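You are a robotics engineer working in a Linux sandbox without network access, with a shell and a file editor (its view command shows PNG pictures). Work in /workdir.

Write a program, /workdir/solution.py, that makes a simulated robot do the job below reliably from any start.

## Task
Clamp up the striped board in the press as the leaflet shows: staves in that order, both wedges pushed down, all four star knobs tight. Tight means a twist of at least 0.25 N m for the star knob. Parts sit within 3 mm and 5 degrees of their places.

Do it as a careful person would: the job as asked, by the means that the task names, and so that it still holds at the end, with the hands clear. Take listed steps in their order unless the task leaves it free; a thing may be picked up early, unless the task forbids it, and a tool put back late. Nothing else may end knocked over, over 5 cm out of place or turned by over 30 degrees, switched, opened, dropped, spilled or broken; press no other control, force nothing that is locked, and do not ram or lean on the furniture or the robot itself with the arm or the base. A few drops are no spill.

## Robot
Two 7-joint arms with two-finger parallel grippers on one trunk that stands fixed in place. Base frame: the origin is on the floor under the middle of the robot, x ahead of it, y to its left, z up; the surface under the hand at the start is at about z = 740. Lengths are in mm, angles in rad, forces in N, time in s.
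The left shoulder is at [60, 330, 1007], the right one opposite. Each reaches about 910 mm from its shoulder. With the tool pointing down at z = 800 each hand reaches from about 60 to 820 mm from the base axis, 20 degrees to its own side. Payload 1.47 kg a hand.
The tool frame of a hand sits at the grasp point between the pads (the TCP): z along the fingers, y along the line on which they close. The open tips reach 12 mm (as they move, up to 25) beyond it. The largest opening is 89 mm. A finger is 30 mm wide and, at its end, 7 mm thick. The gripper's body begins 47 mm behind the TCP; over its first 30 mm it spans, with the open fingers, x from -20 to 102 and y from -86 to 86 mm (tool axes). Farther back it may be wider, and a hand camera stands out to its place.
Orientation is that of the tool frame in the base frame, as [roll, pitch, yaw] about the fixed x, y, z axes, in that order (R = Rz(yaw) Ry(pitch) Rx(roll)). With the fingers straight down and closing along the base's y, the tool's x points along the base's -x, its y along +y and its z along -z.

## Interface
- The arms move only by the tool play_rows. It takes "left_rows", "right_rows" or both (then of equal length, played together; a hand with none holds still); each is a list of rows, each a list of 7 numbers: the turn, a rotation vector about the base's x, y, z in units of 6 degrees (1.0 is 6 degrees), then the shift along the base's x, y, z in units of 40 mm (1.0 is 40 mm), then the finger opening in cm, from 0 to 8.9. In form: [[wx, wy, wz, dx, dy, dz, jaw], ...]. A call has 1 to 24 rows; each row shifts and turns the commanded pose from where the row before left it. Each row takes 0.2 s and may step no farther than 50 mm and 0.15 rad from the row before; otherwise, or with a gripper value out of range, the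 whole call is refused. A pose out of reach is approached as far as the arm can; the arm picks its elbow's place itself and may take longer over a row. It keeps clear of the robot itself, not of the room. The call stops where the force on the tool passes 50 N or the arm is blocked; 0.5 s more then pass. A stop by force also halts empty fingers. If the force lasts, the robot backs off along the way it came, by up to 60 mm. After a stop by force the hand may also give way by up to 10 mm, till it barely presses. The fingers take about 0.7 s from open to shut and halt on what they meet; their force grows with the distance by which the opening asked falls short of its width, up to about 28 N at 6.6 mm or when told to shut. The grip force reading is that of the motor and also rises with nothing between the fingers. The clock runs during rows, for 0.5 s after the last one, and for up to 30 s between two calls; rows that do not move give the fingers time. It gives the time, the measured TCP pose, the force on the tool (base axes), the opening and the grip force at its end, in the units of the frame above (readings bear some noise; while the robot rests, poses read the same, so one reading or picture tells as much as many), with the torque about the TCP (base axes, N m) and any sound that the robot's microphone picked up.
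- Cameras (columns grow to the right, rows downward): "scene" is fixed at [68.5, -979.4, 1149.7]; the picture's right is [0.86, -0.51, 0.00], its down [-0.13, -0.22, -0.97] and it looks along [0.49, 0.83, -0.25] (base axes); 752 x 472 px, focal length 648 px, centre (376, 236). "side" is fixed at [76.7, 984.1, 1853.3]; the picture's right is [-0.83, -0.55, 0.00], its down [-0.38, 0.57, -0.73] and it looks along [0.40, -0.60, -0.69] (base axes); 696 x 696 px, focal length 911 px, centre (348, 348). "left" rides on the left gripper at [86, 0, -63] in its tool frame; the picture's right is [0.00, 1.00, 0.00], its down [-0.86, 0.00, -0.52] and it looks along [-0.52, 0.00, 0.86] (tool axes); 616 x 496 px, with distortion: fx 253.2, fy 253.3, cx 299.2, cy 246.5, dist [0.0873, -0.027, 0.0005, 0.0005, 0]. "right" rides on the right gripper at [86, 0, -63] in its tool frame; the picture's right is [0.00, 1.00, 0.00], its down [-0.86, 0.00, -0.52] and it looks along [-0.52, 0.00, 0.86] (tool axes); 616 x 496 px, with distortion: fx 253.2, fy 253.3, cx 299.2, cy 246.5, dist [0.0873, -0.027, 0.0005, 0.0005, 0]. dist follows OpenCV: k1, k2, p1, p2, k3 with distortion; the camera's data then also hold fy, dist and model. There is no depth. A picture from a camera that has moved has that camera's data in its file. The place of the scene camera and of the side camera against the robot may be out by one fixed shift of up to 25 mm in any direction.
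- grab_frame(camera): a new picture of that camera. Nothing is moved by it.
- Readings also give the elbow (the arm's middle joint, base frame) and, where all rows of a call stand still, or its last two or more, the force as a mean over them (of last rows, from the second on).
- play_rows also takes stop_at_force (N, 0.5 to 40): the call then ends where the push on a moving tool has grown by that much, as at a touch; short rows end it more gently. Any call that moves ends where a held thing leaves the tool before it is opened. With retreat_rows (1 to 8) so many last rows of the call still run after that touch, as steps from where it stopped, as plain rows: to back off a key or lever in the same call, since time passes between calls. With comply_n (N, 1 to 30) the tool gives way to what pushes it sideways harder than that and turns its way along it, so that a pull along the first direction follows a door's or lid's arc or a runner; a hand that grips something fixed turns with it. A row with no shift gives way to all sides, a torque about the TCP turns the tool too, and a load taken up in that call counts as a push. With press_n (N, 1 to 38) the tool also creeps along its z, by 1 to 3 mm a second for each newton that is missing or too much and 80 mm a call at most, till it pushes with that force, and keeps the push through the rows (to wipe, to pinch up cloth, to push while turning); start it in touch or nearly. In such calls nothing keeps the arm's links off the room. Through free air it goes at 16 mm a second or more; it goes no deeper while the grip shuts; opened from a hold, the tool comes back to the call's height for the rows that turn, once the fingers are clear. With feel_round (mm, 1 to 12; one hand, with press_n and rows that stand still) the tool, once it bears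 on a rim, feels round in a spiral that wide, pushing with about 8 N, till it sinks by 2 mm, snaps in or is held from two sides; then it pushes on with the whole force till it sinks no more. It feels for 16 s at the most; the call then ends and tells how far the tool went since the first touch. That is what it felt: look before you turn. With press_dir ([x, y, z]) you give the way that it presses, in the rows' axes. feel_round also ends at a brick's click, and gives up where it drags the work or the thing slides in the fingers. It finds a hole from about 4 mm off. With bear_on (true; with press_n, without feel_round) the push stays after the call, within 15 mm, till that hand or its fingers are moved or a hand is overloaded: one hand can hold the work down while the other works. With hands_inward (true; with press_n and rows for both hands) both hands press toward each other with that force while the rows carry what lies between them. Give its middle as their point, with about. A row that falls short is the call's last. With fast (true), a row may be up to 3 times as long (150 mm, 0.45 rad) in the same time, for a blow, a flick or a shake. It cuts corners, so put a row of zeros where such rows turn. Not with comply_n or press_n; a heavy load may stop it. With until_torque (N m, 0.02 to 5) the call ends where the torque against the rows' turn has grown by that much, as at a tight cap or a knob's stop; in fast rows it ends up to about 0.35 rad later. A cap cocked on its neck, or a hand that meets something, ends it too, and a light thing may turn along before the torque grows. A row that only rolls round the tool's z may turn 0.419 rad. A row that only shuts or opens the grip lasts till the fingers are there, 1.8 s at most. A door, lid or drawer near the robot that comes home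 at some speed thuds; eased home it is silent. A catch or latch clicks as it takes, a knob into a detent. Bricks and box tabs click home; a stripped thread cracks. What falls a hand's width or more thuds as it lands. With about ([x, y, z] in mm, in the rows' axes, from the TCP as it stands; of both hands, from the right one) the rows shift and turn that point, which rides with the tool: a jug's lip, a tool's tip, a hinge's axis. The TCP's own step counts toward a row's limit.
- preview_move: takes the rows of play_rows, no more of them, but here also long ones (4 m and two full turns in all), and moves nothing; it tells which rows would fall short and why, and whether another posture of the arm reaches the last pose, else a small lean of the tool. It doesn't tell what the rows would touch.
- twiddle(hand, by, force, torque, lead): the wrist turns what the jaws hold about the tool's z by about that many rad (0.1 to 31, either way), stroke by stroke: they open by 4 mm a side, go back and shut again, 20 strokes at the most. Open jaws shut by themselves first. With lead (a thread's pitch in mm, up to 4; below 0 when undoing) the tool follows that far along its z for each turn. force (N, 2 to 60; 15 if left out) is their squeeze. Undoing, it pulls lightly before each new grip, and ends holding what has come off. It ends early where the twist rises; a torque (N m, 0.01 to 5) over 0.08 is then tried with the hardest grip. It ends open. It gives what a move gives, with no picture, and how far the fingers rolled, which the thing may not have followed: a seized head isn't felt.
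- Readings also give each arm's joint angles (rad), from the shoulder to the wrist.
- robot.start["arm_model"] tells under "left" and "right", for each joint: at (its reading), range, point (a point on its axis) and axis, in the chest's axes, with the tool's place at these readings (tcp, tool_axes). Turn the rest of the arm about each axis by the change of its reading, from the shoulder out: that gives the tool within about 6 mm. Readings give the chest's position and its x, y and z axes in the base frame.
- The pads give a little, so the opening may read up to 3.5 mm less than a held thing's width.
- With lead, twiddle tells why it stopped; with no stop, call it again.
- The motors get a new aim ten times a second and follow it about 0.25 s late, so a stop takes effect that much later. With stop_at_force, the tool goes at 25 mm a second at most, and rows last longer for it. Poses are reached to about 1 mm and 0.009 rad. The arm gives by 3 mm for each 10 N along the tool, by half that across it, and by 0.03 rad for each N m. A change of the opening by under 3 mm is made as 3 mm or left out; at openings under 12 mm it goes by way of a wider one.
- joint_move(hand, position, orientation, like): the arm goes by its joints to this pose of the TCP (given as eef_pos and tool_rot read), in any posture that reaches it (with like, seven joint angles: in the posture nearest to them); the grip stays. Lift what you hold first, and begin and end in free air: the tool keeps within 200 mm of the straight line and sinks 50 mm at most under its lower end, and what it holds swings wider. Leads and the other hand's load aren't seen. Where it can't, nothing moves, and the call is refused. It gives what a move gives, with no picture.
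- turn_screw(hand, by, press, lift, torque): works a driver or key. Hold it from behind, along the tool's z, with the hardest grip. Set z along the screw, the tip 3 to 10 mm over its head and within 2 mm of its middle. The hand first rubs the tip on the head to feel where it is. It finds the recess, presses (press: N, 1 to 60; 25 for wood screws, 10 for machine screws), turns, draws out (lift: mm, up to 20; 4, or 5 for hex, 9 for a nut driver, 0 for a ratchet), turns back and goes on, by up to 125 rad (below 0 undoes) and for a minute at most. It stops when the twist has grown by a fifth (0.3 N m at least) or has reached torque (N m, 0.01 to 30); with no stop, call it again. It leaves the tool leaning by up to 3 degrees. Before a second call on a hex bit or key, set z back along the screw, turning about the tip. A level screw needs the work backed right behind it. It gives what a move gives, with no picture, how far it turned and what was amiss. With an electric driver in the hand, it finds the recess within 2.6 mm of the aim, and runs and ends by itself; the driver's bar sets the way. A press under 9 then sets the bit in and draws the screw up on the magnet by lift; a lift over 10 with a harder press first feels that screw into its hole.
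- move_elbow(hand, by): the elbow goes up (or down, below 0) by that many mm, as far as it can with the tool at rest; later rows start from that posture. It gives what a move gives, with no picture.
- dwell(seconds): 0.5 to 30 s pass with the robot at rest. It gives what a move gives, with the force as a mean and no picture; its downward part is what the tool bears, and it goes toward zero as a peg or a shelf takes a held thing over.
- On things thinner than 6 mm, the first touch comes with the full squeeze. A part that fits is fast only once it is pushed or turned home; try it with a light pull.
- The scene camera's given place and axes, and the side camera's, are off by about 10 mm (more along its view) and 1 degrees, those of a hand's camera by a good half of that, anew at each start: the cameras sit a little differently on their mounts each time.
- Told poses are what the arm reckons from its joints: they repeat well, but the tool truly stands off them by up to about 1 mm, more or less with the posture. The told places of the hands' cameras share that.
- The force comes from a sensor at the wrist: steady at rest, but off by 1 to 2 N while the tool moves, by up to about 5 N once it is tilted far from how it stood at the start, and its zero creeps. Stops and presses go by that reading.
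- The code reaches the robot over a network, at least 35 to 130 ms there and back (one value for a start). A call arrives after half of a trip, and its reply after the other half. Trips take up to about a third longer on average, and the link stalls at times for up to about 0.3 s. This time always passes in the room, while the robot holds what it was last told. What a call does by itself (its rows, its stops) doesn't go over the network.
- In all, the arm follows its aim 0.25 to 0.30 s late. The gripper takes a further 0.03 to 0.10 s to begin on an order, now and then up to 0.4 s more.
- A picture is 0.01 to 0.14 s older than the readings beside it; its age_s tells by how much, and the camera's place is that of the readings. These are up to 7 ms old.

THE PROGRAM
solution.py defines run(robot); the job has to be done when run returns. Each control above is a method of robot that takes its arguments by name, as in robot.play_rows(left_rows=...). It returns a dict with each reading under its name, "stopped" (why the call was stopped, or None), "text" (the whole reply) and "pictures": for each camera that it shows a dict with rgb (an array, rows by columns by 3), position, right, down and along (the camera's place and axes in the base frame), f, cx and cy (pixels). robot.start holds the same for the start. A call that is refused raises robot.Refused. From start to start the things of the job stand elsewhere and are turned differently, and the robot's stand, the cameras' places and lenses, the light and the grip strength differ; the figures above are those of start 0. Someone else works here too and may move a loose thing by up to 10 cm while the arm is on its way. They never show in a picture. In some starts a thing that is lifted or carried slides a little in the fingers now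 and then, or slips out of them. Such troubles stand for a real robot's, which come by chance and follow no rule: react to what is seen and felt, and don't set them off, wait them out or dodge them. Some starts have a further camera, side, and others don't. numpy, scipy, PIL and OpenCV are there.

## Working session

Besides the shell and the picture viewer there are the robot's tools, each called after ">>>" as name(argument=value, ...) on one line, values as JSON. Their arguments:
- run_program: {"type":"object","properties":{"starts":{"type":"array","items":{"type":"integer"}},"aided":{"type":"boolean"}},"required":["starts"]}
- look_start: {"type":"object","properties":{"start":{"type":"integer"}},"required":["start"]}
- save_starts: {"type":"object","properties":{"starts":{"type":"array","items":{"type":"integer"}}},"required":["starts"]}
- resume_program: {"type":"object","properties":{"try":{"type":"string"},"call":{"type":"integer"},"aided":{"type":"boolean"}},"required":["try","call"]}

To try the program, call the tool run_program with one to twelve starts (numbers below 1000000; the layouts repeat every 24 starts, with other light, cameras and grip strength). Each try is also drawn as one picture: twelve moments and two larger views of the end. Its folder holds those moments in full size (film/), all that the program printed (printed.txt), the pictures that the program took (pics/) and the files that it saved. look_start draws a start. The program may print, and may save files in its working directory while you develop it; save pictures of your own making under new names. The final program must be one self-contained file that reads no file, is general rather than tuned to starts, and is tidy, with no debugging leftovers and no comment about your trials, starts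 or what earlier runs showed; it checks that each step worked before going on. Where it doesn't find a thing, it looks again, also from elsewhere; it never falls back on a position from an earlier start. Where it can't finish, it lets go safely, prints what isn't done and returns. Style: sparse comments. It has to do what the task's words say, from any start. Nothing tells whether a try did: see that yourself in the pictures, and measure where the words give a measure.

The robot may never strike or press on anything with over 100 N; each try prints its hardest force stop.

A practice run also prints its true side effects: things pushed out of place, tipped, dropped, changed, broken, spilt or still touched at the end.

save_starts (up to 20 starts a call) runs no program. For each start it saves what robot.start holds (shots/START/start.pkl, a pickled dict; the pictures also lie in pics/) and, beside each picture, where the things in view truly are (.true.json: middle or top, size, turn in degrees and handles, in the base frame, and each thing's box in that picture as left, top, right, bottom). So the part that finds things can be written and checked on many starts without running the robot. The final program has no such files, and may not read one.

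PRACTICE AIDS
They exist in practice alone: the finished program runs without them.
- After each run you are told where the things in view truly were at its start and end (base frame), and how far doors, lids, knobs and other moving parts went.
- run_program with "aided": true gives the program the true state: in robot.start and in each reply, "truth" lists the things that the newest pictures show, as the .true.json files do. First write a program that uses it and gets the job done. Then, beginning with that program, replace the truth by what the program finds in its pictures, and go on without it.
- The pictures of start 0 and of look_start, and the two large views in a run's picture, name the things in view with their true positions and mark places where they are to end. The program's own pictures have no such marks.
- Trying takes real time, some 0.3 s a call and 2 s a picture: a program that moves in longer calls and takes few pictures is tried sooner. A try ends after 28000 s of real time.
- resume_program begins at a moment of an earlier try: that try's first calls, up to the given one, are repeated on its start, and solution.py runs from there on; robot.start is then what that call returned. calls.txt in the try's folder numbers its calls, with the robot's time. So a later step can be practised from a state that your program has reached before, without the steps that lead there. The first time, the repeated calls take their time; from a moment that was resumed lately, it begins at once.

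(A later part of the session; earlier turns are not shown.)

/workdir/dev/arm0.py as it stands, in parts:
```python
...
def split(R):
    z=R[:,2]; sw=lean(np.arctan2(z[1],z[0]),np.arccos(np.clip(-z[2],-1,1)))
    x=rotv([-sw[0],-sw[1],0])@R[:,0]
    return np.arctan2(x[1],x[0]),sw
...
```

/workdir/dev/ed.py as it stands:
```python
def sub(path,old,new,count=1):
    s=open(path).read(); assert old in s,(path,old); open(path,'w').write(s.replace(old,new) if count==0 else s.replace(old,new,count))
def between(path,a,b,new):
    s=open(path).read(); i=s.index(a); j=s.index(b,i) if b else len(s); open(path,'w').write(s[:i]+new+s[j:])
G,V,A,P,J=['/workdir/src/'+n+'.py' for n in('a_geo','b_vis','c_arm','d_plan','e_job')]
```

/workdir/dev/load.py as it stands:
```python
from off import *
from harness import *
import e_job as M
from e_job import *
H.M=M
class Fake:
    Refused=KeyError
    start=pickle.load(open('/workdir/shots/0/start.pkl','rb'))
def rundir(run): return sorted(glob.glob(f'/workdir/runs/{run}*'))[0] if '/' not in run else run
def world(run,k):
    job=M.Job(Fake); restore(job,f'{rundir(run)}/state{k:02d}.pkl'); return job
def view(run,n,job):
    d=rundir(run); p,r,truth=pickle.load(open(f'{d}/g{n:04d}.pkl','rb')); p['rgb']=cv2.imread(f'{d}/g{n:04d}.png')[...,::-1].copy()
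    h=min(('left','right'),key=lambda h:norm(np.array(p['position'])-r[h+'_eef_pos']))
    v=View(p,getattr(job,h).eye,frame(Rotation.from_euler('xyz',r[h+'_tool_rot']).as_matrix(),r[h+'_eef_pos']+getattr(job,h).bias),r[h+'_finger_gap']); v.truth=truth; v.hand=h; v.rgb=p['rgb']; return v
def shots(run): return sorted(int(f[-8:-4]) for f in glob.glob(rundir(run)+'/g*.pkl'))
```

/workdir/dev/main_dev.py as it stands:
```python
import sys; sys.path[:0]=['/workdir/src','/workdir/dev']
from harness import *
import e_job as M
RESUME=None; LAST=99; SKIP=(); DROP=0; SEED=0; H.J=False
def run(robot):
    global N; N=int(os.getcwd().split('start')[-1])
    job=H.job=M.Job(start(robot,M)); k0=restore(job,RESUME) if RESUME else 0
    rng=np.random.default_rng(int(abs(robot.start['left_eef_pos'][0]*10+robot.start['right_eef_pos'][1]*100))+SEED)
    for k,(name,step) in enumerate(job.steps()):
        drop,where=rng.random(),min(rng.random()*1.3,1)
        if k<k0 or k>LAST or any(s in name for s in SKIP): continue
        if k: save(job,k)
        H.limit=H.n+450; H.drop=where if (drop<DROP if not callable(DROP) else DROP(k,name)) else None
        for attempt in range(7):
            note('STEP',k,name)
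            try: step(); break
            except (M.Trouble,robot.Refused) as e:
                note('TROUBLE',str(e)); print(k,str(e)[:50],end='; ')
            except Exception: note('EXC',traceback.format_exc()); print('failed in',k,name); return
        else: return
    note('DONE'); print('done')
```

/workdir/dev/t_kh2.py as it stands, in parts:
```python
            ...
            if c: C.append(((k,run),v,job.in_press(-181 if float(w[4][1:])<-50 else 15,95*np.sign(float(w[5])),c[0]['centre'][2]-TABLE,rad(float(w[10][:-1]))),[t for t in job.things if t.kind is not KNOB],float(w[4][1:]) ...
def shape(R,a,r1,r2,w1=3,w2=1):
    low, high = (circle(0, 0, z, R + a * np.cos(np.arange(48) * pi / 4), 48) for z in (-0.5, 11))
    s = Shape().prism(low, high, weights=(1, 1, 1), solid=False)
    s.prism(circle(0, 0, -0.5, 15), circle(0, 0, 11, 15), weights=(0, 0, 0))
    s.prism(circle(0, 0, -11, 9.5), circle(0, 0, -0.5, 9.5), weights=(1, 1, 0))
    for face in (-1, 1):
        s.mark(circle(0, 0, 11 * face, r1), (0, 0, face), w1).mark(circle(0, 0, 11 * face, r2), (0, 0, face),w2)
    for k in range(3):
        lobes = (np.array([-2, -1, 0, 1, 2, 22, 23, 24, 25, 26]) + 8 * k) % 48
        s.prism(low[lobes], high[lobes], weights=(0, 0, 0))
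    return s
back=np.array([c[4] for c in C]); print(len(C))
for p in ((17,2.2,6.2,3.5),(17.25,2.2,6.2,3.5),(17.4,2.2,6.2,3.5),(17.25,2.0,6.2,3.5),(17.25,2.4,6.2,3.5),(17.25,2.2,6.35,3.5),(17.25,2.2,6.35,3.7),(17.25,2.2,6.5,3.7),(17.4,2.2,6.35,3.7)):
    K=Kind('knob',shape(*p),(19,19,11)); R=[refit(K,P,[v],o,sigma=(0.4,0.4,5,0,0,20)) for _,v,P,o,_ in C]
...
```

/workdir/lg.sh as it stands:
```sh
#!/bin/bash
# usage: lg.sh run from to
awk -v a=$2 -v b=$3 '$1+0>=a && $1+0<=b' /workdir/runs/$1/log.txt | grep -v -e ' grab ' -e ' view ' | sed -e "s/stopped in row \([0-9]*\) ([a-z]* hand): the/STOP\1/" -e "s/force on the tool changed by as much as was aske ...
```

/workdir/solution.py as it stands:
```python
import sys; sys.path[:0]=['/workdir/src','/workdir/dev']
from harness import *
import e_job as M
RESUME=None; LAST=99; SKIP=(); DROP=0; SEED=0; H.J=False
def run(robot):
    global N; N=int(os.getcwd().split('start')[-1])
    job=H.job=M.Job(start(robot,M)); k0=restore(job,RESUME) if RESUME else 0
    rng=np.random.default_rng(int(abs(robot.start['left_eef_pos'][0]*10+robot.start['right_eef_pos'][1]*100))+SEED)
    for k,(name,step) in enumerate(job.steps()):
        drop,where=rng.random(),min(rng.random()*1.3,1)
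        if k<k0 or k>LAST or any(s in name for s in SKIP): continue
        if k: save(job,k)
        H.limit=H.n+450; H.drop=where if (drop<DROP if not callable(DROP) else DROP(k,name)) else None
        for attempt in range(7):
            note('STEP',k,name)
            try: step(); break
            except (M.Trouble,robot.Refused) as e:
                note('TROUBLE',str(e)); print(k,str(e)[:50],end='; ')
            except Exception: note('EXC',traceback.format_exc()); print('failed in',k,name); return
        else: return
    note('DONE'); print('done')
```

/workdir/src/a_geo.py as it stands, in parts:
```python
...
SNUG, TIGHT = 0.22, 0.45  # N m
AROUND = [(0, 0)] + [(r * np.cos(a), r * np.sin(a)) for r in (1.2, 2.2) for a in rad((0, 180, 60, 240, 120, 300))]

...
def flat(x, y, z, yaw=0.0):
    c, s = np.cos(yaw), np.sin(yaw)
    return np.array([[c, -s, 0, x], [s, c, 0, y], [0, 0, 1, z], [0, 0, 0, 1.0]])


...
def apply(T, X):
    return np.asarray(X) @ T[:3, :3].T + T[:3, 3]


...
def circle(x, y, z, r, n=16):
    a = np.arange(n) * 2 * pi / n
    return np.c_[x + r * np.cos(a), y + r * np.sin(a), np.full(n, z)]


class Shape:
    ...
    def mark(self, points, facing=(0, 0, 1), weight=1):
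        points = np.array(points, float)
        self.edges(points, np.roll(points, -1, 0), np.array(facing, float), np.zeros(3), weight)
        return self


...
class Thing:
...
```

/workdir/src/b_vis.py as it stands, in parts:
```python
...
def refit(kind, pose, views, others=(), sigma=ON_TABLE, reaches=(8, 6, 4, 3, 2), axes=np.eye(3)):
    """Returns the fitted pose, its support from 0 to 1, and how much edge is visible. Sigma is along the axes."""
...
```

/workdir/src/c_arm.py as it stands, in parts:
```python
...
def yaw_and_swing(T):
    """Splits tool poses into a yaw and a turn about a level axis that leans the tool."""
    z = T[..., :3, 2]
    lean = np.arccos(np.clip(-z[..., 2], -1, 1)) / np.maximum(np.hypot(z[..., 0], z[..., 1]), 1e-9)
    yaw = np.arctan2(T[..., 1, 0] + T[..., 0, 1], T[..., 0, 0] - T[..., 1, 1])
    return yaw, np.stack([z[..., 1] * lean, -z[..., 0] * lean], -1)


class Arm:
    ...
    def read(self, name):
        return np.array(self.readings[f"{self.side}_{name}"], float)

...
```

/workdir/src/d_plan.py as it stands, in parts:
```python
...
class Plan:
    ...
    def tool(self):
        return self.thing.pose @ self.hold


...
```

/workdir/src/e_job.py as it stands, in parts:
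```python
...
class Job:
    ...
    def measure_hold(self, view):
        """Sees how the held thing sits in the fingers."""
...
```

```bash
cd /workdir/dev; cat > t_kb.py <<'E'
from load import *
R=[]
for d in sorted(glob.glob('/workdir/runs/022*')):
    run=os.path.basename(d); last=None; n=0
    for l in open(d+'/log.txt'):
        w=l.split()
        if w[2]=='STEP': k=int(w[3]); knob='put' in l; n=0
        if w[2]=='hold' and knob: last=int(w[0]); n=0
        if w[2]=='lower': n+=1
        if w[2]=='started':
            job=world(run,k); v=view(run,last,job)
            c=min([t for t in v.truth if 'knob' in t['name']],key=lambda t:norm(t['centre']-v.tool[:3,3])); c0=np.array(c['centre'])
            job.held=Thing(KNOB,flat(*c0)); job.hold=inv(job.held.pose)@v.tool; job.measure_hold(v)
            press,sup,amt=refit(PRESS,job.press.pose,[v],[t for t in job.things if not t.loose and t is not job.press]+[job.held],sigma=(1,1,0,0,0,0.4),reaches=(6,4,3,2))
            st=(-181 if k in(13,19) else 15,-95 if k<18 else 95,77); true=np.array([730,round(job.press.at[1]/50)*50,740])+st
            ek=job.held.at-c0; es=apply(press,st)-true; y=yaw_and_swing(v.tool)[0]; Rz=flat(0,0,0,y)[:3,:3]
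            R.append(np.r_[ek[:2],es[:2],ek@Rz,(es@Rz)[:2],AROUND[n-1],(np.r_[AROUND[n-1],0]@Rz)[:2],np.degrees(y),v.hand=='left',k])
R=np.array(R); np.set_printoptions(precision=2)
print('knob err base(2) stud err base(2) knob err tool(3) stud err tool(2) hit base(2) hit tool(2)')
for name,m in (('right y>100',(R[:,-3]>100)&(R[:,-2]==0)),('right y<100',(R[:,-3]<100)&(R[:,-2]==0)),('left',R[:,-2]==1)): print(name,m.sum(),R[m,:13].mean(0),'\n   sd',R[m,:13].std(0))
E
timeout 300 python t_kb.py; cd ..; ./lg.sh 022_start149 468 500 | cut -c1-120 | head -24
```

```text
knob err base(2) stud err base(2) knob err tool(3) stud err tool(2) hit base(2) hit tool(2)
right y>100 15 [ 1.09 -0.52  0.1   0.33 -1.22 -0.16  0.    0.11 -0.32 -0.08 -0.28 -0.09  0.26] 
   sd [0.6  0.59 0.32 0.4  0.66 0.45 0.   0.4  0.33 0.61 0.46 0.44 0.63]
right y<100 19 [-0.57 -0.46 -0.06  0.29 -0.78  0.08 -0.    0.14  0.24 -0.81 -0.54 -0.97  0.25] 
   sd [0.32 0.53 0.31 0.35 0.42 0.37 0.   0.28 0.39 0.53 0.6  0.52 0.55]
left 4 [ 0.12 -0.32  0.64 -0.12 -0.4  -0.19  0.   -0.05 -0.65 -0.3   0.    0.05  0.3 ] 
   sd [0.55 0.44 0.41 0.3  0.41 0.5  0.   0.25 0.44 0.52 0.   0.09 0.51]
 468 705.3 . r 1 <742.9 52.0 854.9 y40.6 t25.0> F [ 0.1 0.1 -0.5] T 0.00 0.00 0.00 g 36.9 
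 468 705.3 settle [ 0.1 -0.4 0.2] [-0.1 -0. -0. ]
 469 707.8 . r 13 <743.2 52.3 848.5 y40.5 t25.0> F [-0.1 -0.2 0.2] T 0.06 -0.03 0.01 g 36.9 {'saf': 4} STOP10 force; the
 469 707.8 lower [ 0.4 -0.1 8.8]
 470 708.6 . r 1 <742.9 52.2 854.8 y41.1 t25.0> F [-0.2 -0.3 -1.1] T 0.09 -0.05 0.00 g 36.9 
 471 709.4 . r 1 <744.6 52.6 854.1 y40.5 t25.0> F [ 0. -0.1 -0.8] T 0.04 -0.03 0.00 g 36.9 
 472 710.2 . r 1 <744.3 51.8 855.6 y40.6 t25.0> F [ 0.1 -0.2 -0.8] T 0.05 -0.01 0.00 g 36.9 
 473 711.0 . r 1 <743.8 53.1 853.8 y40.6 t25.0> F [ 0.1 -0.2 -0.8] T 0.05 0.01 0.00 g 36.9 
 473 711.0 settle [-0.2 0.7 -0.9] [-0.1 -0.1 -0.1]
 474 713.5 . r 13 <743.9 52.5 848.6 y40.6 t25.0> F [-0.2 -0.1 0. ] T 0.05 -0.03 -0.01 g 36.9 {'saf': 4} STOP10 force; th
 474 713.5 lower [-0.1 0.1 8.9]
 475 714.4 . r 1 <741.1 52.0 854.1 y40.6 t25.0> F [-0.1 -0.1 -0.9] T 0.05 -0.03 0.00 g 36.9 
 476 715.2 . r 1 <742.1 52.9 855.5 y40.6 t25.0> F [ 0.1 -0.2 -1.1] T 0.07 -0.03 0.02 g 36.9 
 477 716.0 . r 1 <742.0 52.7 854.1 y40.6 t25.0> F [ 0. -0.6 -0.7] T 0.12 -0.02 0.03 g 36.9 
 477 716.0 settle [ 0.4 0.3 -0.6] [-0.1 -0.1 -0.1]
 478 718.6 . r 13 <742.2 52.5 848.5 y40.6 t25.0> F [ 0. -0.2 0.3] T 0.05 -0.01 0.01 g 36.9 {'saf': 4} STOP10 force; the 
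 478 718.6 lower [0.6 0.1 8.8]
 479 719.4 . r 1 <742.5 53.6 854.7 y40.6 t25.0> F [-0.1 -0.3 -0.9] T 0.07 -0.04 0.00 g 36.9 
 480 720.1 . r 1 <743.5 52.6 854.2 y40.6 t25.0> F [-0.1 -0.2 -0.8] T 0.06 -0.03 0.00 g 36.9 
 481 720.9 . r 1 <744.3 53.4 855.1 y41.1 t25.0> F [ 0.1 -0.5 -1.1] T 0.10 -0.03 0.02 g 36.9 
 482 721.7 . r 1 <743.2 54.0 855.0 y40.6 t25.0> F [ 0.1 -0.2 -0.9] T 0.06 -0.01 0.01 g 36.9 
 482 721.7 settle [-0.2 0.6 0.3] [-0. 0.1 -0.1]
 483 724.3 . r 13 <743.6 53.8 848.5 y40.6 t25.0> F [-0.1 -0.3 0.2] T 0.05 -0.03 0.01 g 36.9 {'saf': 4} STOP10 force; the
 483 724.3 lower [0.2 0.4 8.8]
```

```bash
cd /workdir/dev; python - <<'E'
s=open('t_kh2.py').read()
s=s.replace("def shape(R,a,r1,r2,w1=3,w2=1):","def shape(R,a,r1,r2,zr,zt,zl,w1=3,w2=1):").replace("for z in (-0.5, 11))","for z in (zl, zt))").replace("circle(0, 0, 11 * face, r1)","circle(0, 0, zr * face, r1)").replace("circle(0, 0, 11 * face, r2)","circle(0, 0, zr * face, r2)")
a=s.index('for p in ((17'); b=s.index('\n',a)
s=s[:a]+"for p in [(17,2.2,6.2,3.5,11,11,-.5),(17,2.2,6.2,3.5,11.4,11,-.5),(17,2.2,6.2,3.5,11.8,11,-.5),(17,2.2,6.2,3.5,12.2,11,-.5),(17,2.2,6.2,3.5,11,10.5,-.5),(17,2.2,6.2,3.5,11.5,11.5,0),(17,2.2,6.2,3.5,11.5,11,-1.5),(16.85,2.2,6.2,3.6,11.5,11,-.5),(17,2.2,6.1,3.6,11.5,11,-.5)]:"+s[b:]
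open('t_kh2.py','w').write(s)
E
timeout 500 python t_kh2.py
```

```text
79
(17, 2.2, 6.2, 3.5, 11, 11, -0.5) support 0.937 front 0.5+-0.4 back 1.8+-1.2 max 5.0
(17, 2.2, 6.2, 3.5, 11.4, 11, -0.5) support 0.941 front 0.2+-0.4 back 1.5+-1.1 max 4.5
(17, 2.2, 6.2, 3.5, 11.8, 11, -0.5) support 0.938 front -0.0+-0.4 back 1.3+-1.1 max 3.9
(17, 2.2, 6.2, 3.5, 12.2, 11, -0.5) support 0.923 front -0.3+-0.4 back 1.1+-1.2 max 3.6
(17, 2.2, 6.2, 3.5, 11, 10.5, -0.5) support 0.938 front 0.7+-0.4 back 1.9+-1.1 max 4.8
(17, 2.2, 6.2, 3.5, 11.5, 11.5, 0) support 0.937 front 0.0+-0.4 back 1.3+-1.2 max 4.5
(17, 2.2, 6.2, 3.5, 11.5, 11, -1.5) support 0.920 front 0.1+-0.4 back 1.4+-1.2 max 4.4
(16.85, 2.2, 6.2, 3.6, 11.5, 11, -0.5) support 0.944 front 0.3+-0.4 back 1.7+-1.2 max 4.4
(17, 2.2, 6.1, 3.6, 11.5, 11, -0.5) support 0.940 front 0.2+-0.4 back 1.5+-1.2 max 4.5
```

```bash
cd /workdir/dev; cat > e18.py <<'E'
from ed import *
sub(G,'''    for face in (-1, 1):
        s.mark(circle(0, 0, 11 * face, 6.2), (0, 0, face), 3).mark(circle(0, 0, 11 * face, 3.5), (0, 0, face))
''','''    for z in (-11, 11.6):
        s.mark(circle(0, 0, z, 6.2), (0, 0, np.sign(z)), 3).mark(circle(0, 0, z, 3.5), (0, 0, np.sign(z)))
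''')
sub(G,'''AROUND = [(0, 0)] + [(r * np.cos(a), r * np.sin(a)) for r in (1.2, 2.2) for a in rad((0, 180, 60, 240, 120, 300))]''',
'''AROUND = [(0, 0)] + [(r * np.cos(a + turn), r * np.sin(a + turn))  # offsets at which a hole is tried on a stud
                     for r, turn in ((1.2, 0), (2.1, pi / 6), (2.4, 0)) for a in rad((180, 240, 0, 120, 300, 60))]''')
E
python e18.py; (timeout 570 python t_plan.py 13 15 5 6 7 > /tmp/o1 2>&1 & timeout 570 python t_plan.py 17 19 23 14 8 3 > /tmp/o2 2>&1; wait); cat /tmp/o1 /tmp/o2 | grep -e '^L' -e DRAG -e MOVE -e NONE -e Error -e LIFT
```

```text
L 13 18
   DRAG ash 2.6 [821. 435.] <850.9 432.9 774.7 y-4.0 t30.0> 40 [-89.8   6.3] 17.0s
   DRAG bar 15.8 [ 850. -305.] <848.2 -305.1 790.7 y1.8 t35.0> 0 [  -6.6 -189.9] 11.3s
   DRAG bar 4.4 [ 843.4 -494.9] <872.6 -495.9 773.9 y-2.0 t45.0> 40 [-139.9    4.9] 11.4s
L 15 18
   MOVE ash [752. 380. 751.] 9.5s
   DRAG padauk 2.3 [814. 381.] <837.7 381.0 774.5 y-0.0 t25.0> 40 [-90.   0.] 13.2s
   LIFT [ 841. -369.] -115.0 33.49726748528319
L 5 18
   DRAG ash 4.6 [793. 372.] <800.7 372.4 789.7 y3.3 t16.0> 0 [-45.7  77.5] 8.9s
L 6 18
   DRAG ash 2.3 [809. 313.] <839.6 310.3 774.5 y-5.0 t25.0> 40 [-89.7   7.8] 11.5s
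L 7 18
   DRAG ash 4.4 [857. 372.] <885.4 379.1 773.9 y14.0 t45.0> 40 [-135.8  -33.9] 12.0s
L 17 18
   DRAG ash 4.8 [843. 421.] <846.2 421.4 790.5 y6.6 t25.0> 0 [-89.  -13.3] 11.4s
L 19 18
   DRAG ash 6.4 [878. 474.] <871.4 472.8 789.9 y10.0 t45.0> 0 [-133.5  -42.1] 12.3s
L 23 18
   DRAG ash 4.3 [838. 470.] <866.4 462.9 773.9 y-14.0 t45.0> 40 [-87.3  21.8] 14.4s
L 14 18
L 8 18
L 3 18
   DRAG ash 7.9 [886. 529.] <874.9 526.3 788.3 y13.5 t55.0> 0 [-185.5  -41.1] 14.3s
   LIFT [ 868. -259.] 97.0 35.681404360396996
   LIFT [ 862. -166.] 128.0 35.681404360396996
```

```bash
cd /workdir; sed "s/SKIP=(); DROP=0/SKIP=('run it','tighten'); DROP=lambda k,name: any(s in name for s in [('a wedge','stave 3'),('bar','stave 6'),('knob',)][N%3])/" dev/main_dev.py > solution.py
```

```text
(no output)
```

>>> run_program(starts=[169,171,173,174,175,178,181,182,183,185,187,191], aided=true)

```text
start 169: the program ran to its end; ended at 1065 s after 697 calls; force stops 0; side effects: none; picture: runs/023_start169/film.png
truly, at the start (base frame, mm): walnut stave middle [717.0, 355.0, 751.0], turned -100.0 degrees; ash stave middle [800.0, 278.0, 751.0], turned -78.0 degrees; padauk stave middle [551.0, 350.0, 751.0], turned -90.0 degrees; walnut stave middle [648.0, 358.0, 751.0], turned -89.0 degrees; padauk stave middle [393.0, 165.0, 751.0], turned 57.0 degrees; ash stave middle [600.0, 416.0, 751.0], turned -86.0 degrees; walnut stave middle [439.0, -277.0, 751.0], turned 77.0 degrees; yellow wedge middle [802.0, -434.0, 765.0], turned -130.0 degrees; blue clamping bar middle [703.0, -159.0, 751.0], turned 131.0 degrees; yellow wedge middle [914.0, -245.0, 765.0], turned 151.0 degrees; blue clamping bar middle [383.0, -24.0, 751.0], turned 66.0 degrees;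 star knob middle [641.0, -327.0, 771.0], turned -80.0 degrees; star knob middle [653.0, -396.0, 771.0], turned -80.0 degrees; star knob middle [710.0, -315.0, 771.0], turned -80.0 degrees; star knob middle [722.0, -384.0, 771.0], turned -80.0 degrees; cell cover middle [440.0, -860.0, 751.0], turned -90.0 degrees
truly, at the end (base frame, mm): walnut stave middle [721.0, 49.0, 769.0], turned -90.0 degrees; ash stave middle [617.0, 50.0, 769.0], turned -90.0 degrees; padauk stave middle [674.0, 50.0, 769.0], turned -90.0 degrees; walnut stave middle [657.0, 50.0, 769.0], turned -90.0 degrees; padauk stave middle [640.0, 50.0, 769.0], turned 90.0 degrees; ash stave middle [697.0, 49.0, 769.0], turned 90.0 degrees; walnut stave middle [593.0, 51.0, 769.0], turned 90.0 degrees; yellow wedge middle [568.0, 9.0, 783.0], turned -90.0 degrees; blue clamping bar middle [648.0, -46.0, 791.0], turned -90.0 degrees; yellow wedge middle [568.0, 92.0, 783.0], turned -90.0 degrees; blue clamping bar middle [648.0, 145.0, 791.0], turned -90.0 degrees; star knob middle [549.0, 145.0, 820.0], turned 131.0 degrees; star knob middle [745.0, 145.0, 820.0], turned 131.0 degrees; star knob middle [745.0, -45.0, 820.0], turned 40.0 degrees; star knob middle [549.0, -45.0, 820.0], turned 99.0 degrees; cell cover middle [440.0, -860.0, 751.0], turned -90.0 degrees
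2 the stave came down on something; 5 the padauk slipped out; 6 the ash slipped out; 11 the bar slipped out; 12 the bar slipped out; 19 the knob slipped out; done

start 171: the program ran to its end; ended at 950 s after 604 calls; force stops 0; side effects: none; picture: runs/023_start171/film.png
truly, at the start (base frame, mm): walnut stave middle [725.0, 481.0, 751.0], turned -103.0 degrees; ash stave middle [886.0, 529.0, 751.0], turned 80.0 degrees; padauk stave middle [382.0, 416.0, 751.0], turned -44.0 degrees; walnut stave middle [644.0, 415.0, 751.0], turned 102.0 degrees; padauk stave middle [493.0, 486.0, 751.0], turned -89.0 degrees; ash stave middle [562.0, 511.0, 751.0], turned 99.0 degrees; walnut stave middle [376.0, -11.0, 751.0], turned -89.0 degrees; yellow wedge middle [862.0, -166.0, 765.0], turned 38.0 degrees; blue clamping bar middle [671.0, -35.0, 751.0], turned -94.0 degrees; yellow wedge middle [868.0, -259.0, 765.0], turned 7.0 degrees; blue clamping bar middle [645.0, -89.0, 751.0], turned -90.0 degrees; star knob middle [690.0, -190.0, 771.0], turned -90.0 degrees; star knob middle [690.0, -260.0, 771.0], turned -90.0 degrees; star knob middle [760.0, -190.0, 771.0], turned -90.0 degrees; star knob middle [760.0, -260.0, 771.0], turned -90.0 degrees; cell cover middle [440.0, -760.0, 751.0], turned -90.0 degrees
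truly, at the end (base frame, mm): walnut stave middle [721.0, 150.0, 769.0], turned -90.0 degrees; ash stave middle [617.0, 151.0, 769.0], turned -90.0 degrees; padauk stave middle [640.0, 149.0, 769.0], turned -90.0 degrees; walnut stave middle [657.0, 150.0, 769.0], turned 90.0 degrees; padauk stave middle [674.0, 149.0, 769.0], turned -90.0 degrees; ash stave middle [697.0, 149.0, 769.0], turned 90.0 degrees; walnut stave middle [593.0, 151.0, 769.0], turned -90.0 degrees; yellow wedge middle [568.0, 191.0, 783.0], turned -90.0 degrees; blue clamping bar middle [648.0, 245.0, 791.0], turned -90.0 degrees; yellow wedge middle [568.0, 108.0, 783.0], turned -90.0 degrees; blue clamping bar middle [648.0, 55.0, 791.0], turned -90.0 degrees; star knob middle [745.0, 245.0, 820.0], turned 29.0 degrees; star knob middle [549.0, 245.0, 820.0], turned -130.0 degrees; star knob middle [745.0, 55.0, 820.0], turned -90.0 degrees; star knob middle [549.0, 55.0, 820.0], turned 71.0 degrees; cell cover middle [440.0, -760.0, 751.0], turned -90.0 degrees
3 the padauk slipped out; 8 the wedge slipped out; 9 the wedge slipped out; done

start 173: the program ran to its end; ended at 1836 s after 1017 calls; force stops 0; side effects: none; picture: runs/023_start173/film.png
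truly, at the start (base frame, mm): walnut stave middle [707.0, 458.0, 751.0], turned -83.0 degrees; ash stave middle [793.0, 372.0, 751.0], turned 98.0 degrees; padauk stave middle [373.0, 317.0, 751.0], turned 11.0 degrees; walnut stave middle [628.0, 442.0, 751.0], turned -85.0 degrees; padauk stave middle [423.0, 523.0, 751.0], turned 157.0 degrees; ash stave middle [573.0, 438.0, 751.0], turned -93.0 degrees; walnut stave middle [352.0, -155.0, 751.0], turned 167.0 degrees; yellow wedge middle [552.0, -122.0, 765.0], turned -93.0 degrees; blue clamping bar middle [425.0, 117.0, 751.0], turned -13.0 degrees; yellow wedge middle [481.0, -42.0, 765.0], turned -148.0 degrees; blue clamping bar middle [684.0, -346.0, 751.0], turned -99.0 degrees; star knob middle [754.0, -179.0, 771.0], turned -99.0 degrees; star knob middle [743.0, -248.0, 771.0], turned -99.0 degrees; star knob middle [823.0, -190.0, 771.0], turned -99.0 degrees; star knob middle [812.0, -260.0, 771.0], turned -99.0 degrees; cell cover middle [440.0, -760.0, 751.0], turned -90.0 degrees
truly, at the end (base frame, mm): walnut stave middle [721.0, 149.0, 769.0], turned -90.0 degrees; ash stave middle [617.0, 149.0, 769.0], turned -90.0 degrees; padauk stave middle [640.0, 151.0, 769.0], turned 90.0 degrees; walnut stave middle [657.0, 151.0, 769.0], turned -90.0 degrees; padauk stave middle [674.0, 148.0, 769.0], turned 90.0 degrees; ash stave middle [697.0, 150.0, 769.0], turned -90.0 degrees; walnut stave middle [593.0, 149.0, 769.0], turned 90.0 degrees; yellow wedge middle [568.0, 108.0, 783.0], turned -90.0 degrees; blue clamping bar middle [648.0, 245.0, 791.0], turned 90.0 degrees; yellow wedge middle [568.0, 191.0, 783.0], turned -90.0 degrees; blue clamping bar middle [647.0, 55.0, 791.0],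 turned -90.0 degrees; star knob middle [549.0, 55.0, 820.0], turned 40.0 degrees; star knob middle [549.0, 245.0, 820.0], turned -1.0 degrees; star knob middle [587.0, 148.0, 791.0], turned 134.0 degrees; star knob middle [745.0, 55.0, 820.0], turned -70.0 degrees; knob holder middle [736.0, -212.0, 755.0], turned -99.0 degrees
13 the knob slipped out; 15 the knob slipped out; 19 the knob slipped out; 21 the knob slipped out; 21 no knob was found; 21 no knob was found; 21 no knob was found; 21 no knob was found; 21 no knob was found; 21 no knob was found;

start 174: the program ran to its end; ended at 909 s after 602 calls; force stops 0; side effects: none; picture: runs/023_start174/film.png
truly, at the start (base frame, mm): walnut stave middle [720.0, 389.0, 751.0], turned -75.0 degrees; ash stave middle [809.0, 313.0, 751.0], turned -95.0 degrees; padauk stave middle [534.0, 381.0, 751.0], turned -100.0 degrees; walnut stave middle [658.0, 350.0, 751.0], turned -90.0 degrees; padauk stave middle [374.0, 154.0, 751.0], turned -150.0 degrees; ash stave middle [612.0, 367.0, 751.0], turned -91.0 degrees; walnut stave middle [446.0, -200.0, 751.0], turned 158.0 degrees; yellow wedge middle [841.0, -238.0, 765.0], turned 56.0 degrees; blue clamping bar middle [690.0, -168.0, 751.0], turned -105.0 degrees; yellow wedge middle [404.0, -331.0, 765.0], turned 16.0 degrees; blue clamping bar middle [357.0, 44.0, 751.0], turned -87.0 degrees; star knob middle [739.0, -328.0, 771.0], turned -83.0 degrees; star knob middle [747.0, -397.0, 771.0], turned -83.0 degrees; star knob middle [809.0, -319.0, 771.0], turned -83.0 degrees; star knob middle [817.0, -389.0, 771.0], turned -83.0 degrees; cell cover middle [440.0, -860.0, 751.0], turned -90.0 degrees
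truly, at the end (base frame, mm): walnut stave middle [721.0, 49.0, 769.0], turned -90.0 degrees; ash stave middle [617.0, 50.0, 769.0], turned -90.0 degrees; padauk stave middle [674.0, 49.0, 769.0], turned -90.0 degrees; walnut stave middle [657.0, 50.0, 769.0], turned -90.0 degrees; padauk stave middle [640.0, 49.0, 769.0], turned 90.0 degrees; ash stave middle [697.0, 49.0, 769.0], turned 90.0 degrees; walnut stave middle [593.0, 51.0, 769.0], turned 90.0 degrees; yellow wedge middle [568.0, 91.0, 783.0], turned -90.0 degrees; blue clamping bar middle [648.0, -45.0, 791.0], turned -90.0 degrees; yellow wedge middle [568.0, 8.0, 783.0], turned -90.0 degrees; blue clamping bar middle [647.0, 145.0, 791.0], turned -90.0 degrees; star knob middle [549.0, 145.0, 820.0], turned -11.0 degrees; star knob middle [549.0, -45.0, 820.0], turned 31.0 degrees; star knob middle [745.0, 145.0, 820.0], turned -90.0 degrees; star knob middle [745.0, -45.0, 820.0], turned -19.0 degrees; cell cover middle [440.0, -860.0, 751.0], turned -90.0 degrees
3 the padauk slipped out; 8 the wedge slipped out; 9 the fingers did not close on the wedge; 9 the wedge slipped out; done

start 175: the program ran to its end; ended at 806 s after 535 calls; force stops 0; side effects: none; picture: runs/023_start175/film.png
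truly, at the start (base frame, mm): walnut stave middle [759.0, 337.0, 751.0], turned -89.0 degrees; ash stave middle [857.0, 372.0, 751.0], turned -76.0 degrees; padauk stave middle [558.0, 336.0, 751.0], turned -88.0 degrees; walnut stave middle [716.0, 334.0, 751.0], turned -90.0 degrees; padauk stave middle [412.0, 280.0, 751.0], turned -68.0 degrees; ash stave middle [608.0, 338.0, 751.0], turned -92.0 degrees; walnut stave middle [373.0, 42.0, 751.0], turned -107.0 degrees; yellow wedge middle [520.0, -255.0, 765.0], turned -5.0 degrees; blue clamping bar middle [691.0, -143.0, 751.0], turned -84.0 degrees; yellow wedge middle [547.0, -432.0, 765.0], turned 71.0 degrees; blue clamping bar middle [425.0, -231.0, 751.0], turned 165.0 degrees; star knob middle [685.0, -222.0, 771.0], turned -87.0 degrees; star knob middle [689.0, -292.0, 771.0], turned -87.0 degrees; star knob middle [755.0, -218.0, 771.0], turned -87.0 degrees; star knob middle [759.0, -288.0, 771.0], turned -87.0 degrees; knob holder middle [675.0, -258.0, 755.0], turned -87.0 degrees
truly, at the end (base frame, mm): walnut stave middle [657.0, 49.0, 769.0], turned -90.0 degrees; ash stave middle [617.0, 50.0, 769.0], turned 90.0 degrees; padauk stave middle [674.0, 49.0, 769.0], turned -90.0 degrees; walnut stave middle [721.0, 50.0, 769.0], turned -90.0 degrees; padauk stave middle [640.0, 49.0, 769.0], turned -90.0 degrees; ash stave middle [697.0, 50.0, 769.0], turned 90.0 degrees; walnut stave middle [593.0, 50.0, 769.0], turned -90.0 degrees; yellow wedge middle [568.0, 9.0, 784.0], turned -90.0 degrees; blue clamping bar middle [648.0, -45.0, 791.0], turned -89.0 degrees; yellow wedge middle [568.0, 93.0, 783.0], turned -90.0 degrees; blue clamping bar middle [648.0, 145.0, 791.0], turned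 -90.0 degrees; star knob middle [745.0, 145.0, 820.0], turned -128.0 degrees; star knob middle [549.0, 145.0, 820.0], turned 11.0 degrees; star knob middle [745.0, -45.0, 820.0], turned -141.0 degrees; star knob middle [549.0, -45.0, 820.0], turned 19.0 degrees; cell cover middle [440.0, -860.0, 751.0], turned -90.0 degrees
6 the ash slipped out; 12 the bar slipped out; done

start 178: the program ran to its end; ended at 837 s after 538 calls; force stops 0; side effects: none; picture: runs/023_start178/film.png
truly, at the start (base frame, mm): walnut stave middle [710.0, 305.0, 751.0], turned -92.0 degrees; ash stave middle [754.0, 279.0, 751.0], turned -90.0 degrees; padauk stave middle [563.0, 423.0, 751.0], turned -122.0 degrees; walnut stave middle [900.0, 337.0, 751.0], turned 94.0 degrees; padauk stave middle [380.0, 139.0, 751.0], turned 91.0 degrees; ash stave middle [569.0, 189.0, 751.0], turned 21.0 degrees; walnut stave middle [379.0, -337.0, 751.0], turned -23.0 degrees; yellow wedge middle [892.0, -388.0, 765.0], turned -76.0 degrees; blue clamping bar middle [584.0, -174.0, 751.0], turned -102.0 degrees; yellow wedge middle [461.0, -96.0, 765.0], turned -62.0 degrees; blue clamping bar middle [676.0, -253.0, 751.0], turned -86.0 degrees; star knob middle [691.0, -326.0, 771.0], turned -90.0 degrees; star knob middle [690.0, -396.0, 771.0], turned -90.0 degrees; star knob middle [761.0, -327.0, 771.0], turned -90.0 degrees; star knob middle [760.0, -397.0, 771.0], turned -90.0 degrees
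truly, at the end (base frame, mm): walnut stave middle [657.0, -1.0, 769.0], turned -90.0 degrees; ash stave middle [617.0, -1.0, 769.0], turned 90.0 degrees; padauk stave middle [674.0, 0.0, 769.0], turned 90.0 degrees; walnut stave middle [593.0, 0.0, 769.0], turned 90.0 degrees; padauk stave middle [640.0, -1.0, 769.0], turned 90.0 degrees; ash stave middle [697.0, -1.0, 769.0], turned 90.0 degrees; walnut stave middle [721.0, 0.0, 769.0], turned -90.0 degrees; yellow wedge middle [568.0, 43.0, 783.0], turned -90.0 degrees; blue clamping bar middle [648.0, -95.0, 791.0], turned -90.0 degrees; yellow wedge middle [568.0, -42.0, 783.0], turned -90.0 degrees; blue clamping bar middle [647.0, 95.0, 791.0], turned -90.0 degrees; star knob middle [549.0, 95.0, 820.0], turned 30.0 degrees; star knob middle [745.0, 95.0, 820.0], turned -126.0 degrees; star knob middle [549.0, -95.0, 820.0], turned 89.0 degrees; star knob middle [745.0, -95.0, 820.0], turned -80.0 degrees; cell cover middle [440.0, -910.0, 751.0], turned -90.0 degrees
6 the ash slipped out; 10 the hand fell short; 12 the bar slipped out; done

start 181: the program ran to its end; ended at 931 s after 608 calls; force stops 0; side effects: none; picture: runs/023_start181/film.png
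truly, at the start (base frame, mm): walnut stave middle [704.0, 338.0, 751.0], turned -85.0 degrees; ash stave middle [821.0, 435.0, 751.0], turned -94.0 degrees; padauk stave middle [524.0, 433.0, 751.0], turned -93.0 degrees; walnut stave middle [658.0, 350.0, 751.0], turned -90.0 degrees; padauk stave middle [428.0, 280.0, 751.0], turned 72.0 degrees; ash stave middle [593.0, 388.0, 751.0], turned -102.0 degrees; walnut stave middle [351.0, -165.0, 751.0], turned 142.0 degrees; yellow wedge middle [581.0, -129.0, 765.0], turned -110.0 degrees; blue clamping bar middle [850.0, -305.0, 751.0], turned -2.0 degrees; yellow wedge middle [635.0, -395.0, 765.0], turned -98.0 degrees; blue clamping bar middle [692.0, -190.0, 751.0], turned -85.0 degrees; star knob middle [663.0, -264.0, 771.0], turned -88.0 degrees; star knob middle [665.0, -334.0, 771.0], turned -88.0 degrees; star knob middle [733.0, -262.0, 771.0], turned -88.0 degrees; star knob middle [735.0, -332.0, 771.0], turned -88.0 degrees; cell cover middle [440.0, -860.0, 751.0], turned -90.0 degrees
truly, at the end (base frame, mm): walnut stave middle [721.0, 49.0, 769.0], turned 90.0 degrees; ash stave middle [617.0, 49.0, 769.0], turned -90.0 degrees; padauk stave middle [674.0, 50.0, 769.0], turned -90.0 degrees; walnut stave middle [657.0, 50.0, 769.0], turned -90.0 degrees; padauk stave middle [640.0, 51.0, 769.0], turned 90.0 degrees; ash stave middle [697.0, 49.0, 769.0], turned -90.0 degrees; walnut stave middle [593.0, 51.0, 769.0], turned 90.0 degrees; yellow wedge middle [568.0, 92.0, 783.0], turned -90.0 degrees; blue clamping bar middle [648.0, 144.0, 791.0], turned -90.0 degrees; yellow wedge middle [568.0, 9.0, 783.0], turned -90.0 degrees; blue clamping bar middle [647.0, -45.0, 791.0], turned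 -90.0 degrees; star knob middle [745.0, 145.0, 820.0], turned -139.0 degrees; star knob middle [549.0, 145.0, 820.0], turned 131.0 degrees; star knob middle [745.0, -45.0, 820.0], turned -109.0 degrees; star knob middle [549.0, -45.0, 820.0], turned -60.0 degrees; cell cover middle [440.0, -860.0, 751.0], turned -90.0 degrees
6 the hand was stopped: held thing left the tool; 7 the walnut slipped out; 12 the bar slipped out; done

start 182: the program ran to its end; ended at 1476 s after 872 calls; force stops 0; side effects: none; picture: runs/023_start182/film.png
truly, at the start (base frame, mm): walnut stave middle [756.0, 400.0, 751.0], turned -90.0 degrees; ash stave middle [878.0, 486.0, 751.0], turned 42.0 degrees; padauk stave middle [731.0, 263.0, 751.0], turned 1.0 degrees; walnut stave middle [660.0, 532.0, 751.0], turned 83.0 degrees; padauk stave middle [560.0, 403.0, 751.0], turned -109.0 degrees; ash stave middle [447.0, 381.0, 751.0], turned -70.0 degrees; walnut stave middle [428.0, -67.0, 751.0], turned -17.0 degrees; yellow wedge middle [896.0, -258.0, 765.0], turned 115.0 degrees; blue clamping bar middle [497.0, 133.0, 751.0], turned 155.0 degrees; yellow wedge middle [715.0, -106.0, 765.0], turned 15.0 degrees; blue clamping bar middle [732.0, -416.0, 751.0], turned -68.0 degrees; star knob middle [646.0, -217.0, 771.0], turned -75.0 degrees; star knob middle [664.0, -285.0, 771.0], turned -75.0 degrees; star knob middle [713.0, -199.0, 771.0], turned -75.0 degrees; star knob middle [732.0, -266.0, 771.0], turned -75.0 degrees; cell cover middle [490.0, -810.0, 751.0], turned -90.0 degrees
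truly, at the end (base frame, mm): walnut stave middle [707.0, 99.0, 769.0], turned -90.0 degrees; ash stave middle [667.0, 100.0, 769.0], turned -90.0 degrees; padauk stave middle [690.0, 98.0, 769.0], turned 90.0 degrees; walnut stave middle [771.0, 98.0, 769.0], turned -90.0 degrees; padauk stave middle [724.0, 100.0, 769.0], turned -90.0 degrees; ash stave middle [747.0, 100.0, 769.0], turned 90.0 degrees; walnut stave middle [643.0, 100.0, 769.0], turned -90.0 degrees; yellow wedge middle [623.0, 142.0, 785.0], turned 90.0 degrees; blue clamping bar middle [697.0, 194.0, 791.0], turned -90.0 degrees; yellow wedge middle [618.0, 58.0, 783.0], turned -90.0 degrees; blue clamping bar middle [698.0, 5.0, 791.0], turned -90.0 degrees; star knob middle [795.0, 5.0, 820.0], turned -20.0 degrees; star knob middle [795.0, 195.0, 820.0], turned 111.0 degrees; star knob middle [599.0, 5.0, 820.0], turned 92.0 degrees; star knob middle [599.0, 195.0, 820.0], turned 88.0 degrees; cell cover middle [490.0, -810.0, 751.0], turned -90.0 degrees
7 the fingers did not close on the walnut; 13 the knob slipped out; 15 the knob slipped out; 19 the knob slipped out; 19 the knob slipped out; 21 the fingers did not close on the knob; 21 the knob slipped out; 21 the knob is not on its stud; done

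start 183: the program ran to its end; ended at 1403 s after 938 calls; force stops 0; side effects: press caul is still touched; picture: runs/023_start183/film.png
truly, at the start (base frame, mm): walnut stave middle [706.0, 400.0, 751.0], turned -90.0 degrees; ash stave middle [752.0, 380.0, 751.0], turned -88.0 degrees; padauk stave middle [814.0, 381.0, 751.0], turned -90.0 degrees; walnut stave middle [657.0, 416.0, 751.0], turned 89.0 degrees; padauk stave middle [387.0, 424.0, 751.0], turned -23.0 degrees; ash stave middle [603.0, 405.0, 751.0], turned -89.0 degrees; walnut stave middle [489.0, -228.0, 751.0], turned -86.0 degrees; yellow wedge middle [776.0, -80.0, 765.0], turned -74.0 degrees; blue clamping bar middle [426.0, -144.0, 751.0], turned 172.0 degrees; yellow wedge middle [841.0, -369.0, 765.0], turned 155.0 degrees; blue clamping bar middle [650.0, -136.0, 751.0], turned -89.0 degrees; star knob middle [680.0, -229.0, 771.0], turned -90.0 degrees; star knob middle [680.0, -299.0, 771.0], turned -90.0 degrees; star knob middle [750.0, -228.0, 771.0], turned -90.0 degrees; star knob middle [750.0, -298.0, 771.0], turned -90.0 degrees; cell cover middle [440.0, -810.0, 751.0], turned -90.0 degrees
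truly, at the end (base frame, mm): walnut stave middle [657.0, 100.0, 769.0], turned -90.0 degrees; ash stave middle [617.0, 100.0, 769.0], turned -90.0 degrees; padauk stave middle [640.0, 101.0, 769.0], turned -90.0 degrees; walnut stave middle [721.0, 99.0, 769.0], turned 90.0 degrees; padauk stave middle [674.0, 99.0, 769.0], turned -90.0 degrees; ash stave middle [697.0, 99.0, 769.0], turned -90.0 degrees; walnut stave middle [593.0, 100.0, 769.0], turned -90.0 degrees; yellow wedge middle [568.0, 59.0, 784.0], turned -90.0 degrees; blue clamping bar middle [645.0, 5.0, 832.0], turned 89.0 degrees; yellow wedge middle [568.0, 143.0, 784.0], turned -90.0 degrees; blue clamping bar middle [401.0, 88.0, 751.0], turned -30.0 degrees; star knob middle [680.0, -229.0, 771.0], turned -90.0 degrees; star knob middle [680.0, -299.0, 771.0], turned -90.0 degrees; star knob middle [750.0, -228.0, 771.0], turned -90.0 degrees; star knob middle [750.0, -298.0, 771.0], turned -90.0 degrees; knob holder middle [668.0, -264.0, 755.0], turned -90.0 degrees
3 the padauk slipped out; 8 the wedge slipped out; 9 the wedge slipped out; 9 the fingers met something on their way down; 11 the bar did not go over the studs; 11 the bar did not go over the studs; 11 the bar did not go over the studs; failed in 11 lay a bar

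start 185: the program ran to its end; ended at 1010 s after 627 calls; force stops 0; side effects: none; picture: runs/023_start185/film.png
truly, at the start (base frame, mm): walnut stave middle [693.0, 441.0, 751.0], turned -89.0 degrees; ash stave middle [843.0, 421.0, 751.0], turned -59.0 degrees; padauk stave middle [430.0, 203.0, 751.0], turned 177.0 degrees; walnut stave middle [409.0, 412.0, 751.0], turned -166.0 degrees; padauk stave middle [392.0, 298.0, 751.0], turned -17.0 degrees; ash stave middle [635.0, 373.0, 751.0], turned -95.0 degrees; walnut stave middle [384.0, -159.0, 751.0], turned 87.0 degrees; yellow wedge middle [392.0, 25.0, 765.0], turned -69.0 degrees; blue clamping bar middle [710.0, -108.0, 751.0], turned -85.0 degrees; yellow wedge middle [483.0, -27.0, 765.0], turned -146.0 degrees; blue clamping bar middle [748.0, -456.0, 751.0], turned 69.0 degrees; star knob middle [724.0, -260.0, 771.0], turned -104.0 degrees; star knob middle [707.0, -328.0, 771.0], turned -104.0 degrees; star knob middle [791.0, -277.0, 771.0], turned -104.0 degrees; star knob middle [774.0, -345.0, 771.0], turned -104.0 degrees; cell cover middle [440.0, -860.0, 751.0], turned -90.0 degrees
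truly, at the end (base frame, mm): walnut stave middle [721.0, 48.0, 769.0], turned 90.0 degrees; ash stave middle [617.0, 50.0, 769.0], turned 90.0 degrees; padauk stave middle [674.0, 50.0, 769.0], turned -90.0 degrees; walnut stave middle [657.0, 49.0, 769.0], turned -90.0 degrees; padauk stave middle [640.0, 50.0, 769.0], turned -90.0 degrees; ash stave middle [697.0, 49.0, 769.0], turned -90.0 degrees; walnut stave middle [593.0, 51.0, 769.0], turned 90.0 degrees; yellow wedge middle [568.0, 91.0, 783.0], turned -90.0 degrees; blue clamping bar middle [647.0, 145.0, 791.0], turned -90.0 degrees; yellow wedge middle [568.0, 8.0, 783.0], turned -90.0 degrees; blue clamping bar middle [647.0, -45.0, 791.0], turned 90.0 degrees; star knob middle [549.0, 145.0, 820.0], turned 119.0 degrees; star knob middle [549.0, -45.0, 820.0], turned -40.0 degrees; star knob middle [745.0, 145.0, 820.0], turned -9.0 degrees; star knob middle [745.0, -45.0, 820.0], turned -49.0 degrees; cell cover middle [440.0, -860.0, 751.0], turned -90.0 degrees
1 the walnut is not in its place; 13 the knob slipped out; 15 the knob slipped out; 19 the knob slipped out; 21 the knob slipped out; done

start 187: the program ran to its end; ended at 1084 s after 661 calls; force stops 0; side effects: none; picture: runs/023_start187/film.png
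truly, at the start (base frame, mm): walnut stave middle [767.0, 448.0, 751.0], turned -110.0 degrees; ash stave middle [878.0, 474.0, 751.0], turned -95.0 degrees; padauk stave middle [384.0, 437.0, 751.0], turned -79.0 degrees; walnut stave middle [668.0, 495.0, 751.0], turned -93.0 degrees; padauk stave middle [518.0, 509.0, 751.0], turned 81.0 degrees; ash stave middle [601.0, 454.0, 751.0], turned -89.0 degrees; walnut stave middle [481.0, -191.0, 751.0], turned 90.0 degrees; yellow wedge middle [623.0, -375.0, 765.0], turned -89.0 degrees; blue clamping bar middle [625.0, -36.0, 751.0], turned -87.0 degrees; yellow wedge middle [368.0, -114.0, 765.0], turned 74.0 degrees; blue clamping bar middle [685.0, -110.0, 751.0], turned -96.0 degrees; star knob middle [677.0, -194.0, 771.0], turned -88.0 degrees; star knob middle [679.0, -264.0, 771.0], turned -88.0 degrees; star knob middle [747.0, -192.0, 771.0], turned -88.0 degrees; star knob middle [749.0, -262.0, 771.0], turned -88.0 degrees; cell cover middle [525.0, -760.0, 751.0], turned -90.0 degrees
truly, at the end (base frame, mm): walnut stave middle [657.0, 149.0, 769.0], turned -90.0 degrees; ash stave middle [617.0, 148.0, 769.0], turned 90.0 degrees; padauk stave middle [640.0, 149.0, 769.0], turned -90.0 degrees; walnut stave middle [721.0, 149.0, 769.0], turned -90.0 degrees; padauk stave middle [674.0, 149.0, 769.0], turned 90.0 degrees; ash stave middle [697.0, 150.0, 769.0], turned 90.0 degrees; walnut stave middle [593.0, 151.0, 769.0], turned 90.0 degrees; yellow wedge middle [573.0, 191.0, 785.0], turned 90.0 degrees; blue clamping bar middle [647.0, 54.0, 791.0], turned -90.0 degrees; yellow wedge middle [568.0, 108.0, 783.0], turned -90.0 degrees; blue clamping bar middle [648.0, 245.0, 791.0],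 turned -90.0 degrees; star knob middle [745.0, 245.0, 820.0], turned 23.0 degrees; star knob middle [549.0, 245.0, 820.0], turned 40.0 degrees; star knob middle [745.0, 55.0, 820.0], turned -9.0 degrees; star knob middle [549.0, 55.0, 820.0], turned -19.0 degrees; cell cover middle [440.0, -760.0, 751.0], turned -90.0 degrees
2 the fingers did not close on the ash; 6 the ash slipped out; 12 the bar slipped out; done

start 191: the program ran to its end; ended at 991 s after 645 calls; force stops 0; side effects: none; picture: runs/023_start191/film.png
truly, at the start (base frame, mm): walnut stave middle [728.0, 346.0, 751.0], turned 96.0 degrees; ash stave middle [838.0, 470.0, 751.0], turned -104.0 degrees; padauk stave middle [482.0, 296.0, 751.0], turned 77.0 degrees; walnut stave middle [665.0, 374.0, 751.0], turned -91.0 degrees; padauk stave middle [610.0, 438.0, 751.0], turned -94.0 degrees; ash stave middle [399.0, 267.0, 751.0], turned 95.0 degrees; walnut stave middle [364.0, -12.0, 751.0], turned 131.0 degrees; yellow wedge middle [482.0, -1.0, 765.0], turned 178.0 degrees; blue clamping bar middle [658.0, -86.0, 751.0], turned -80.0 degrees; yellow wedge middle [455.0, -178.0, 765.0], turned -147.0 degrees; blue clamping bar middle [670.0, -154.0, 751.0], turned -90.0 degrees; star knob middle [800.0, -280.0, 771.0], turned -118.0 degrees; star knob middle [767.0, -342.0, 771.0], turned -118.0 degrees; star knob middle [862.0, -313.0, 771.0], turned -118.0 degrees; star knob middle [829.0, -374.0, 771.0], turned -118.0 degrees; cell cover middle [440.0, -810.0, 751.0], turned -90.0 degrees
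truly, at the end (base frame, mm): walnut stave middle [721.0, 100.0, 769.0], turned 90.0 degrees; ash stave middle [617.0, 100.0, 769.0], turned -90.0 degrees; padauk stave middle [640.0, 100.0, 769.0], turned 90.0 degrees; walnut stave middle [657.0, 100.0, 769.0], turned -90.0 degrees; padauk stave middle [674.0, 100.0, 769.0], turned -90.0 degrees; ash stave middle [697.0, 99.0, 769.0], turned 90.0 degrees; walnut stave middle [593.0, 100.0, 769.0], turned -90.0 degrees; yellow wedge middle [568.0, 57.0, 783.0], turned -90.0 degrees; blue clamping bar middle [648.0, 195.0, 791.0], turned -90.0 degrees; yellow wedge middle [568.0, 142.0, 783.0], turned -90.0 degrees; blue clamping bar middle [647.0, 6.0, 791.0], turned -90.0 degrees; star knob middle [549.0, 5.0, 820.0], turned 30.0 degrees; star knob middle [549.0, 195.0, 820.0], turned -140.0 degrees; star knob middle [745.0, 5.0, 820.0], turned -60.0 degrees; star knob middle [745.0, 195.0, 820.0], turned -11.0 degrees; cell cover middle [440.0, -810.0, 751.0], turned -90.0 degrees
13 the knob slipped out; 15 the knob slipped out; 19 the knob slipped out; 21 the knob slipped out; done
```

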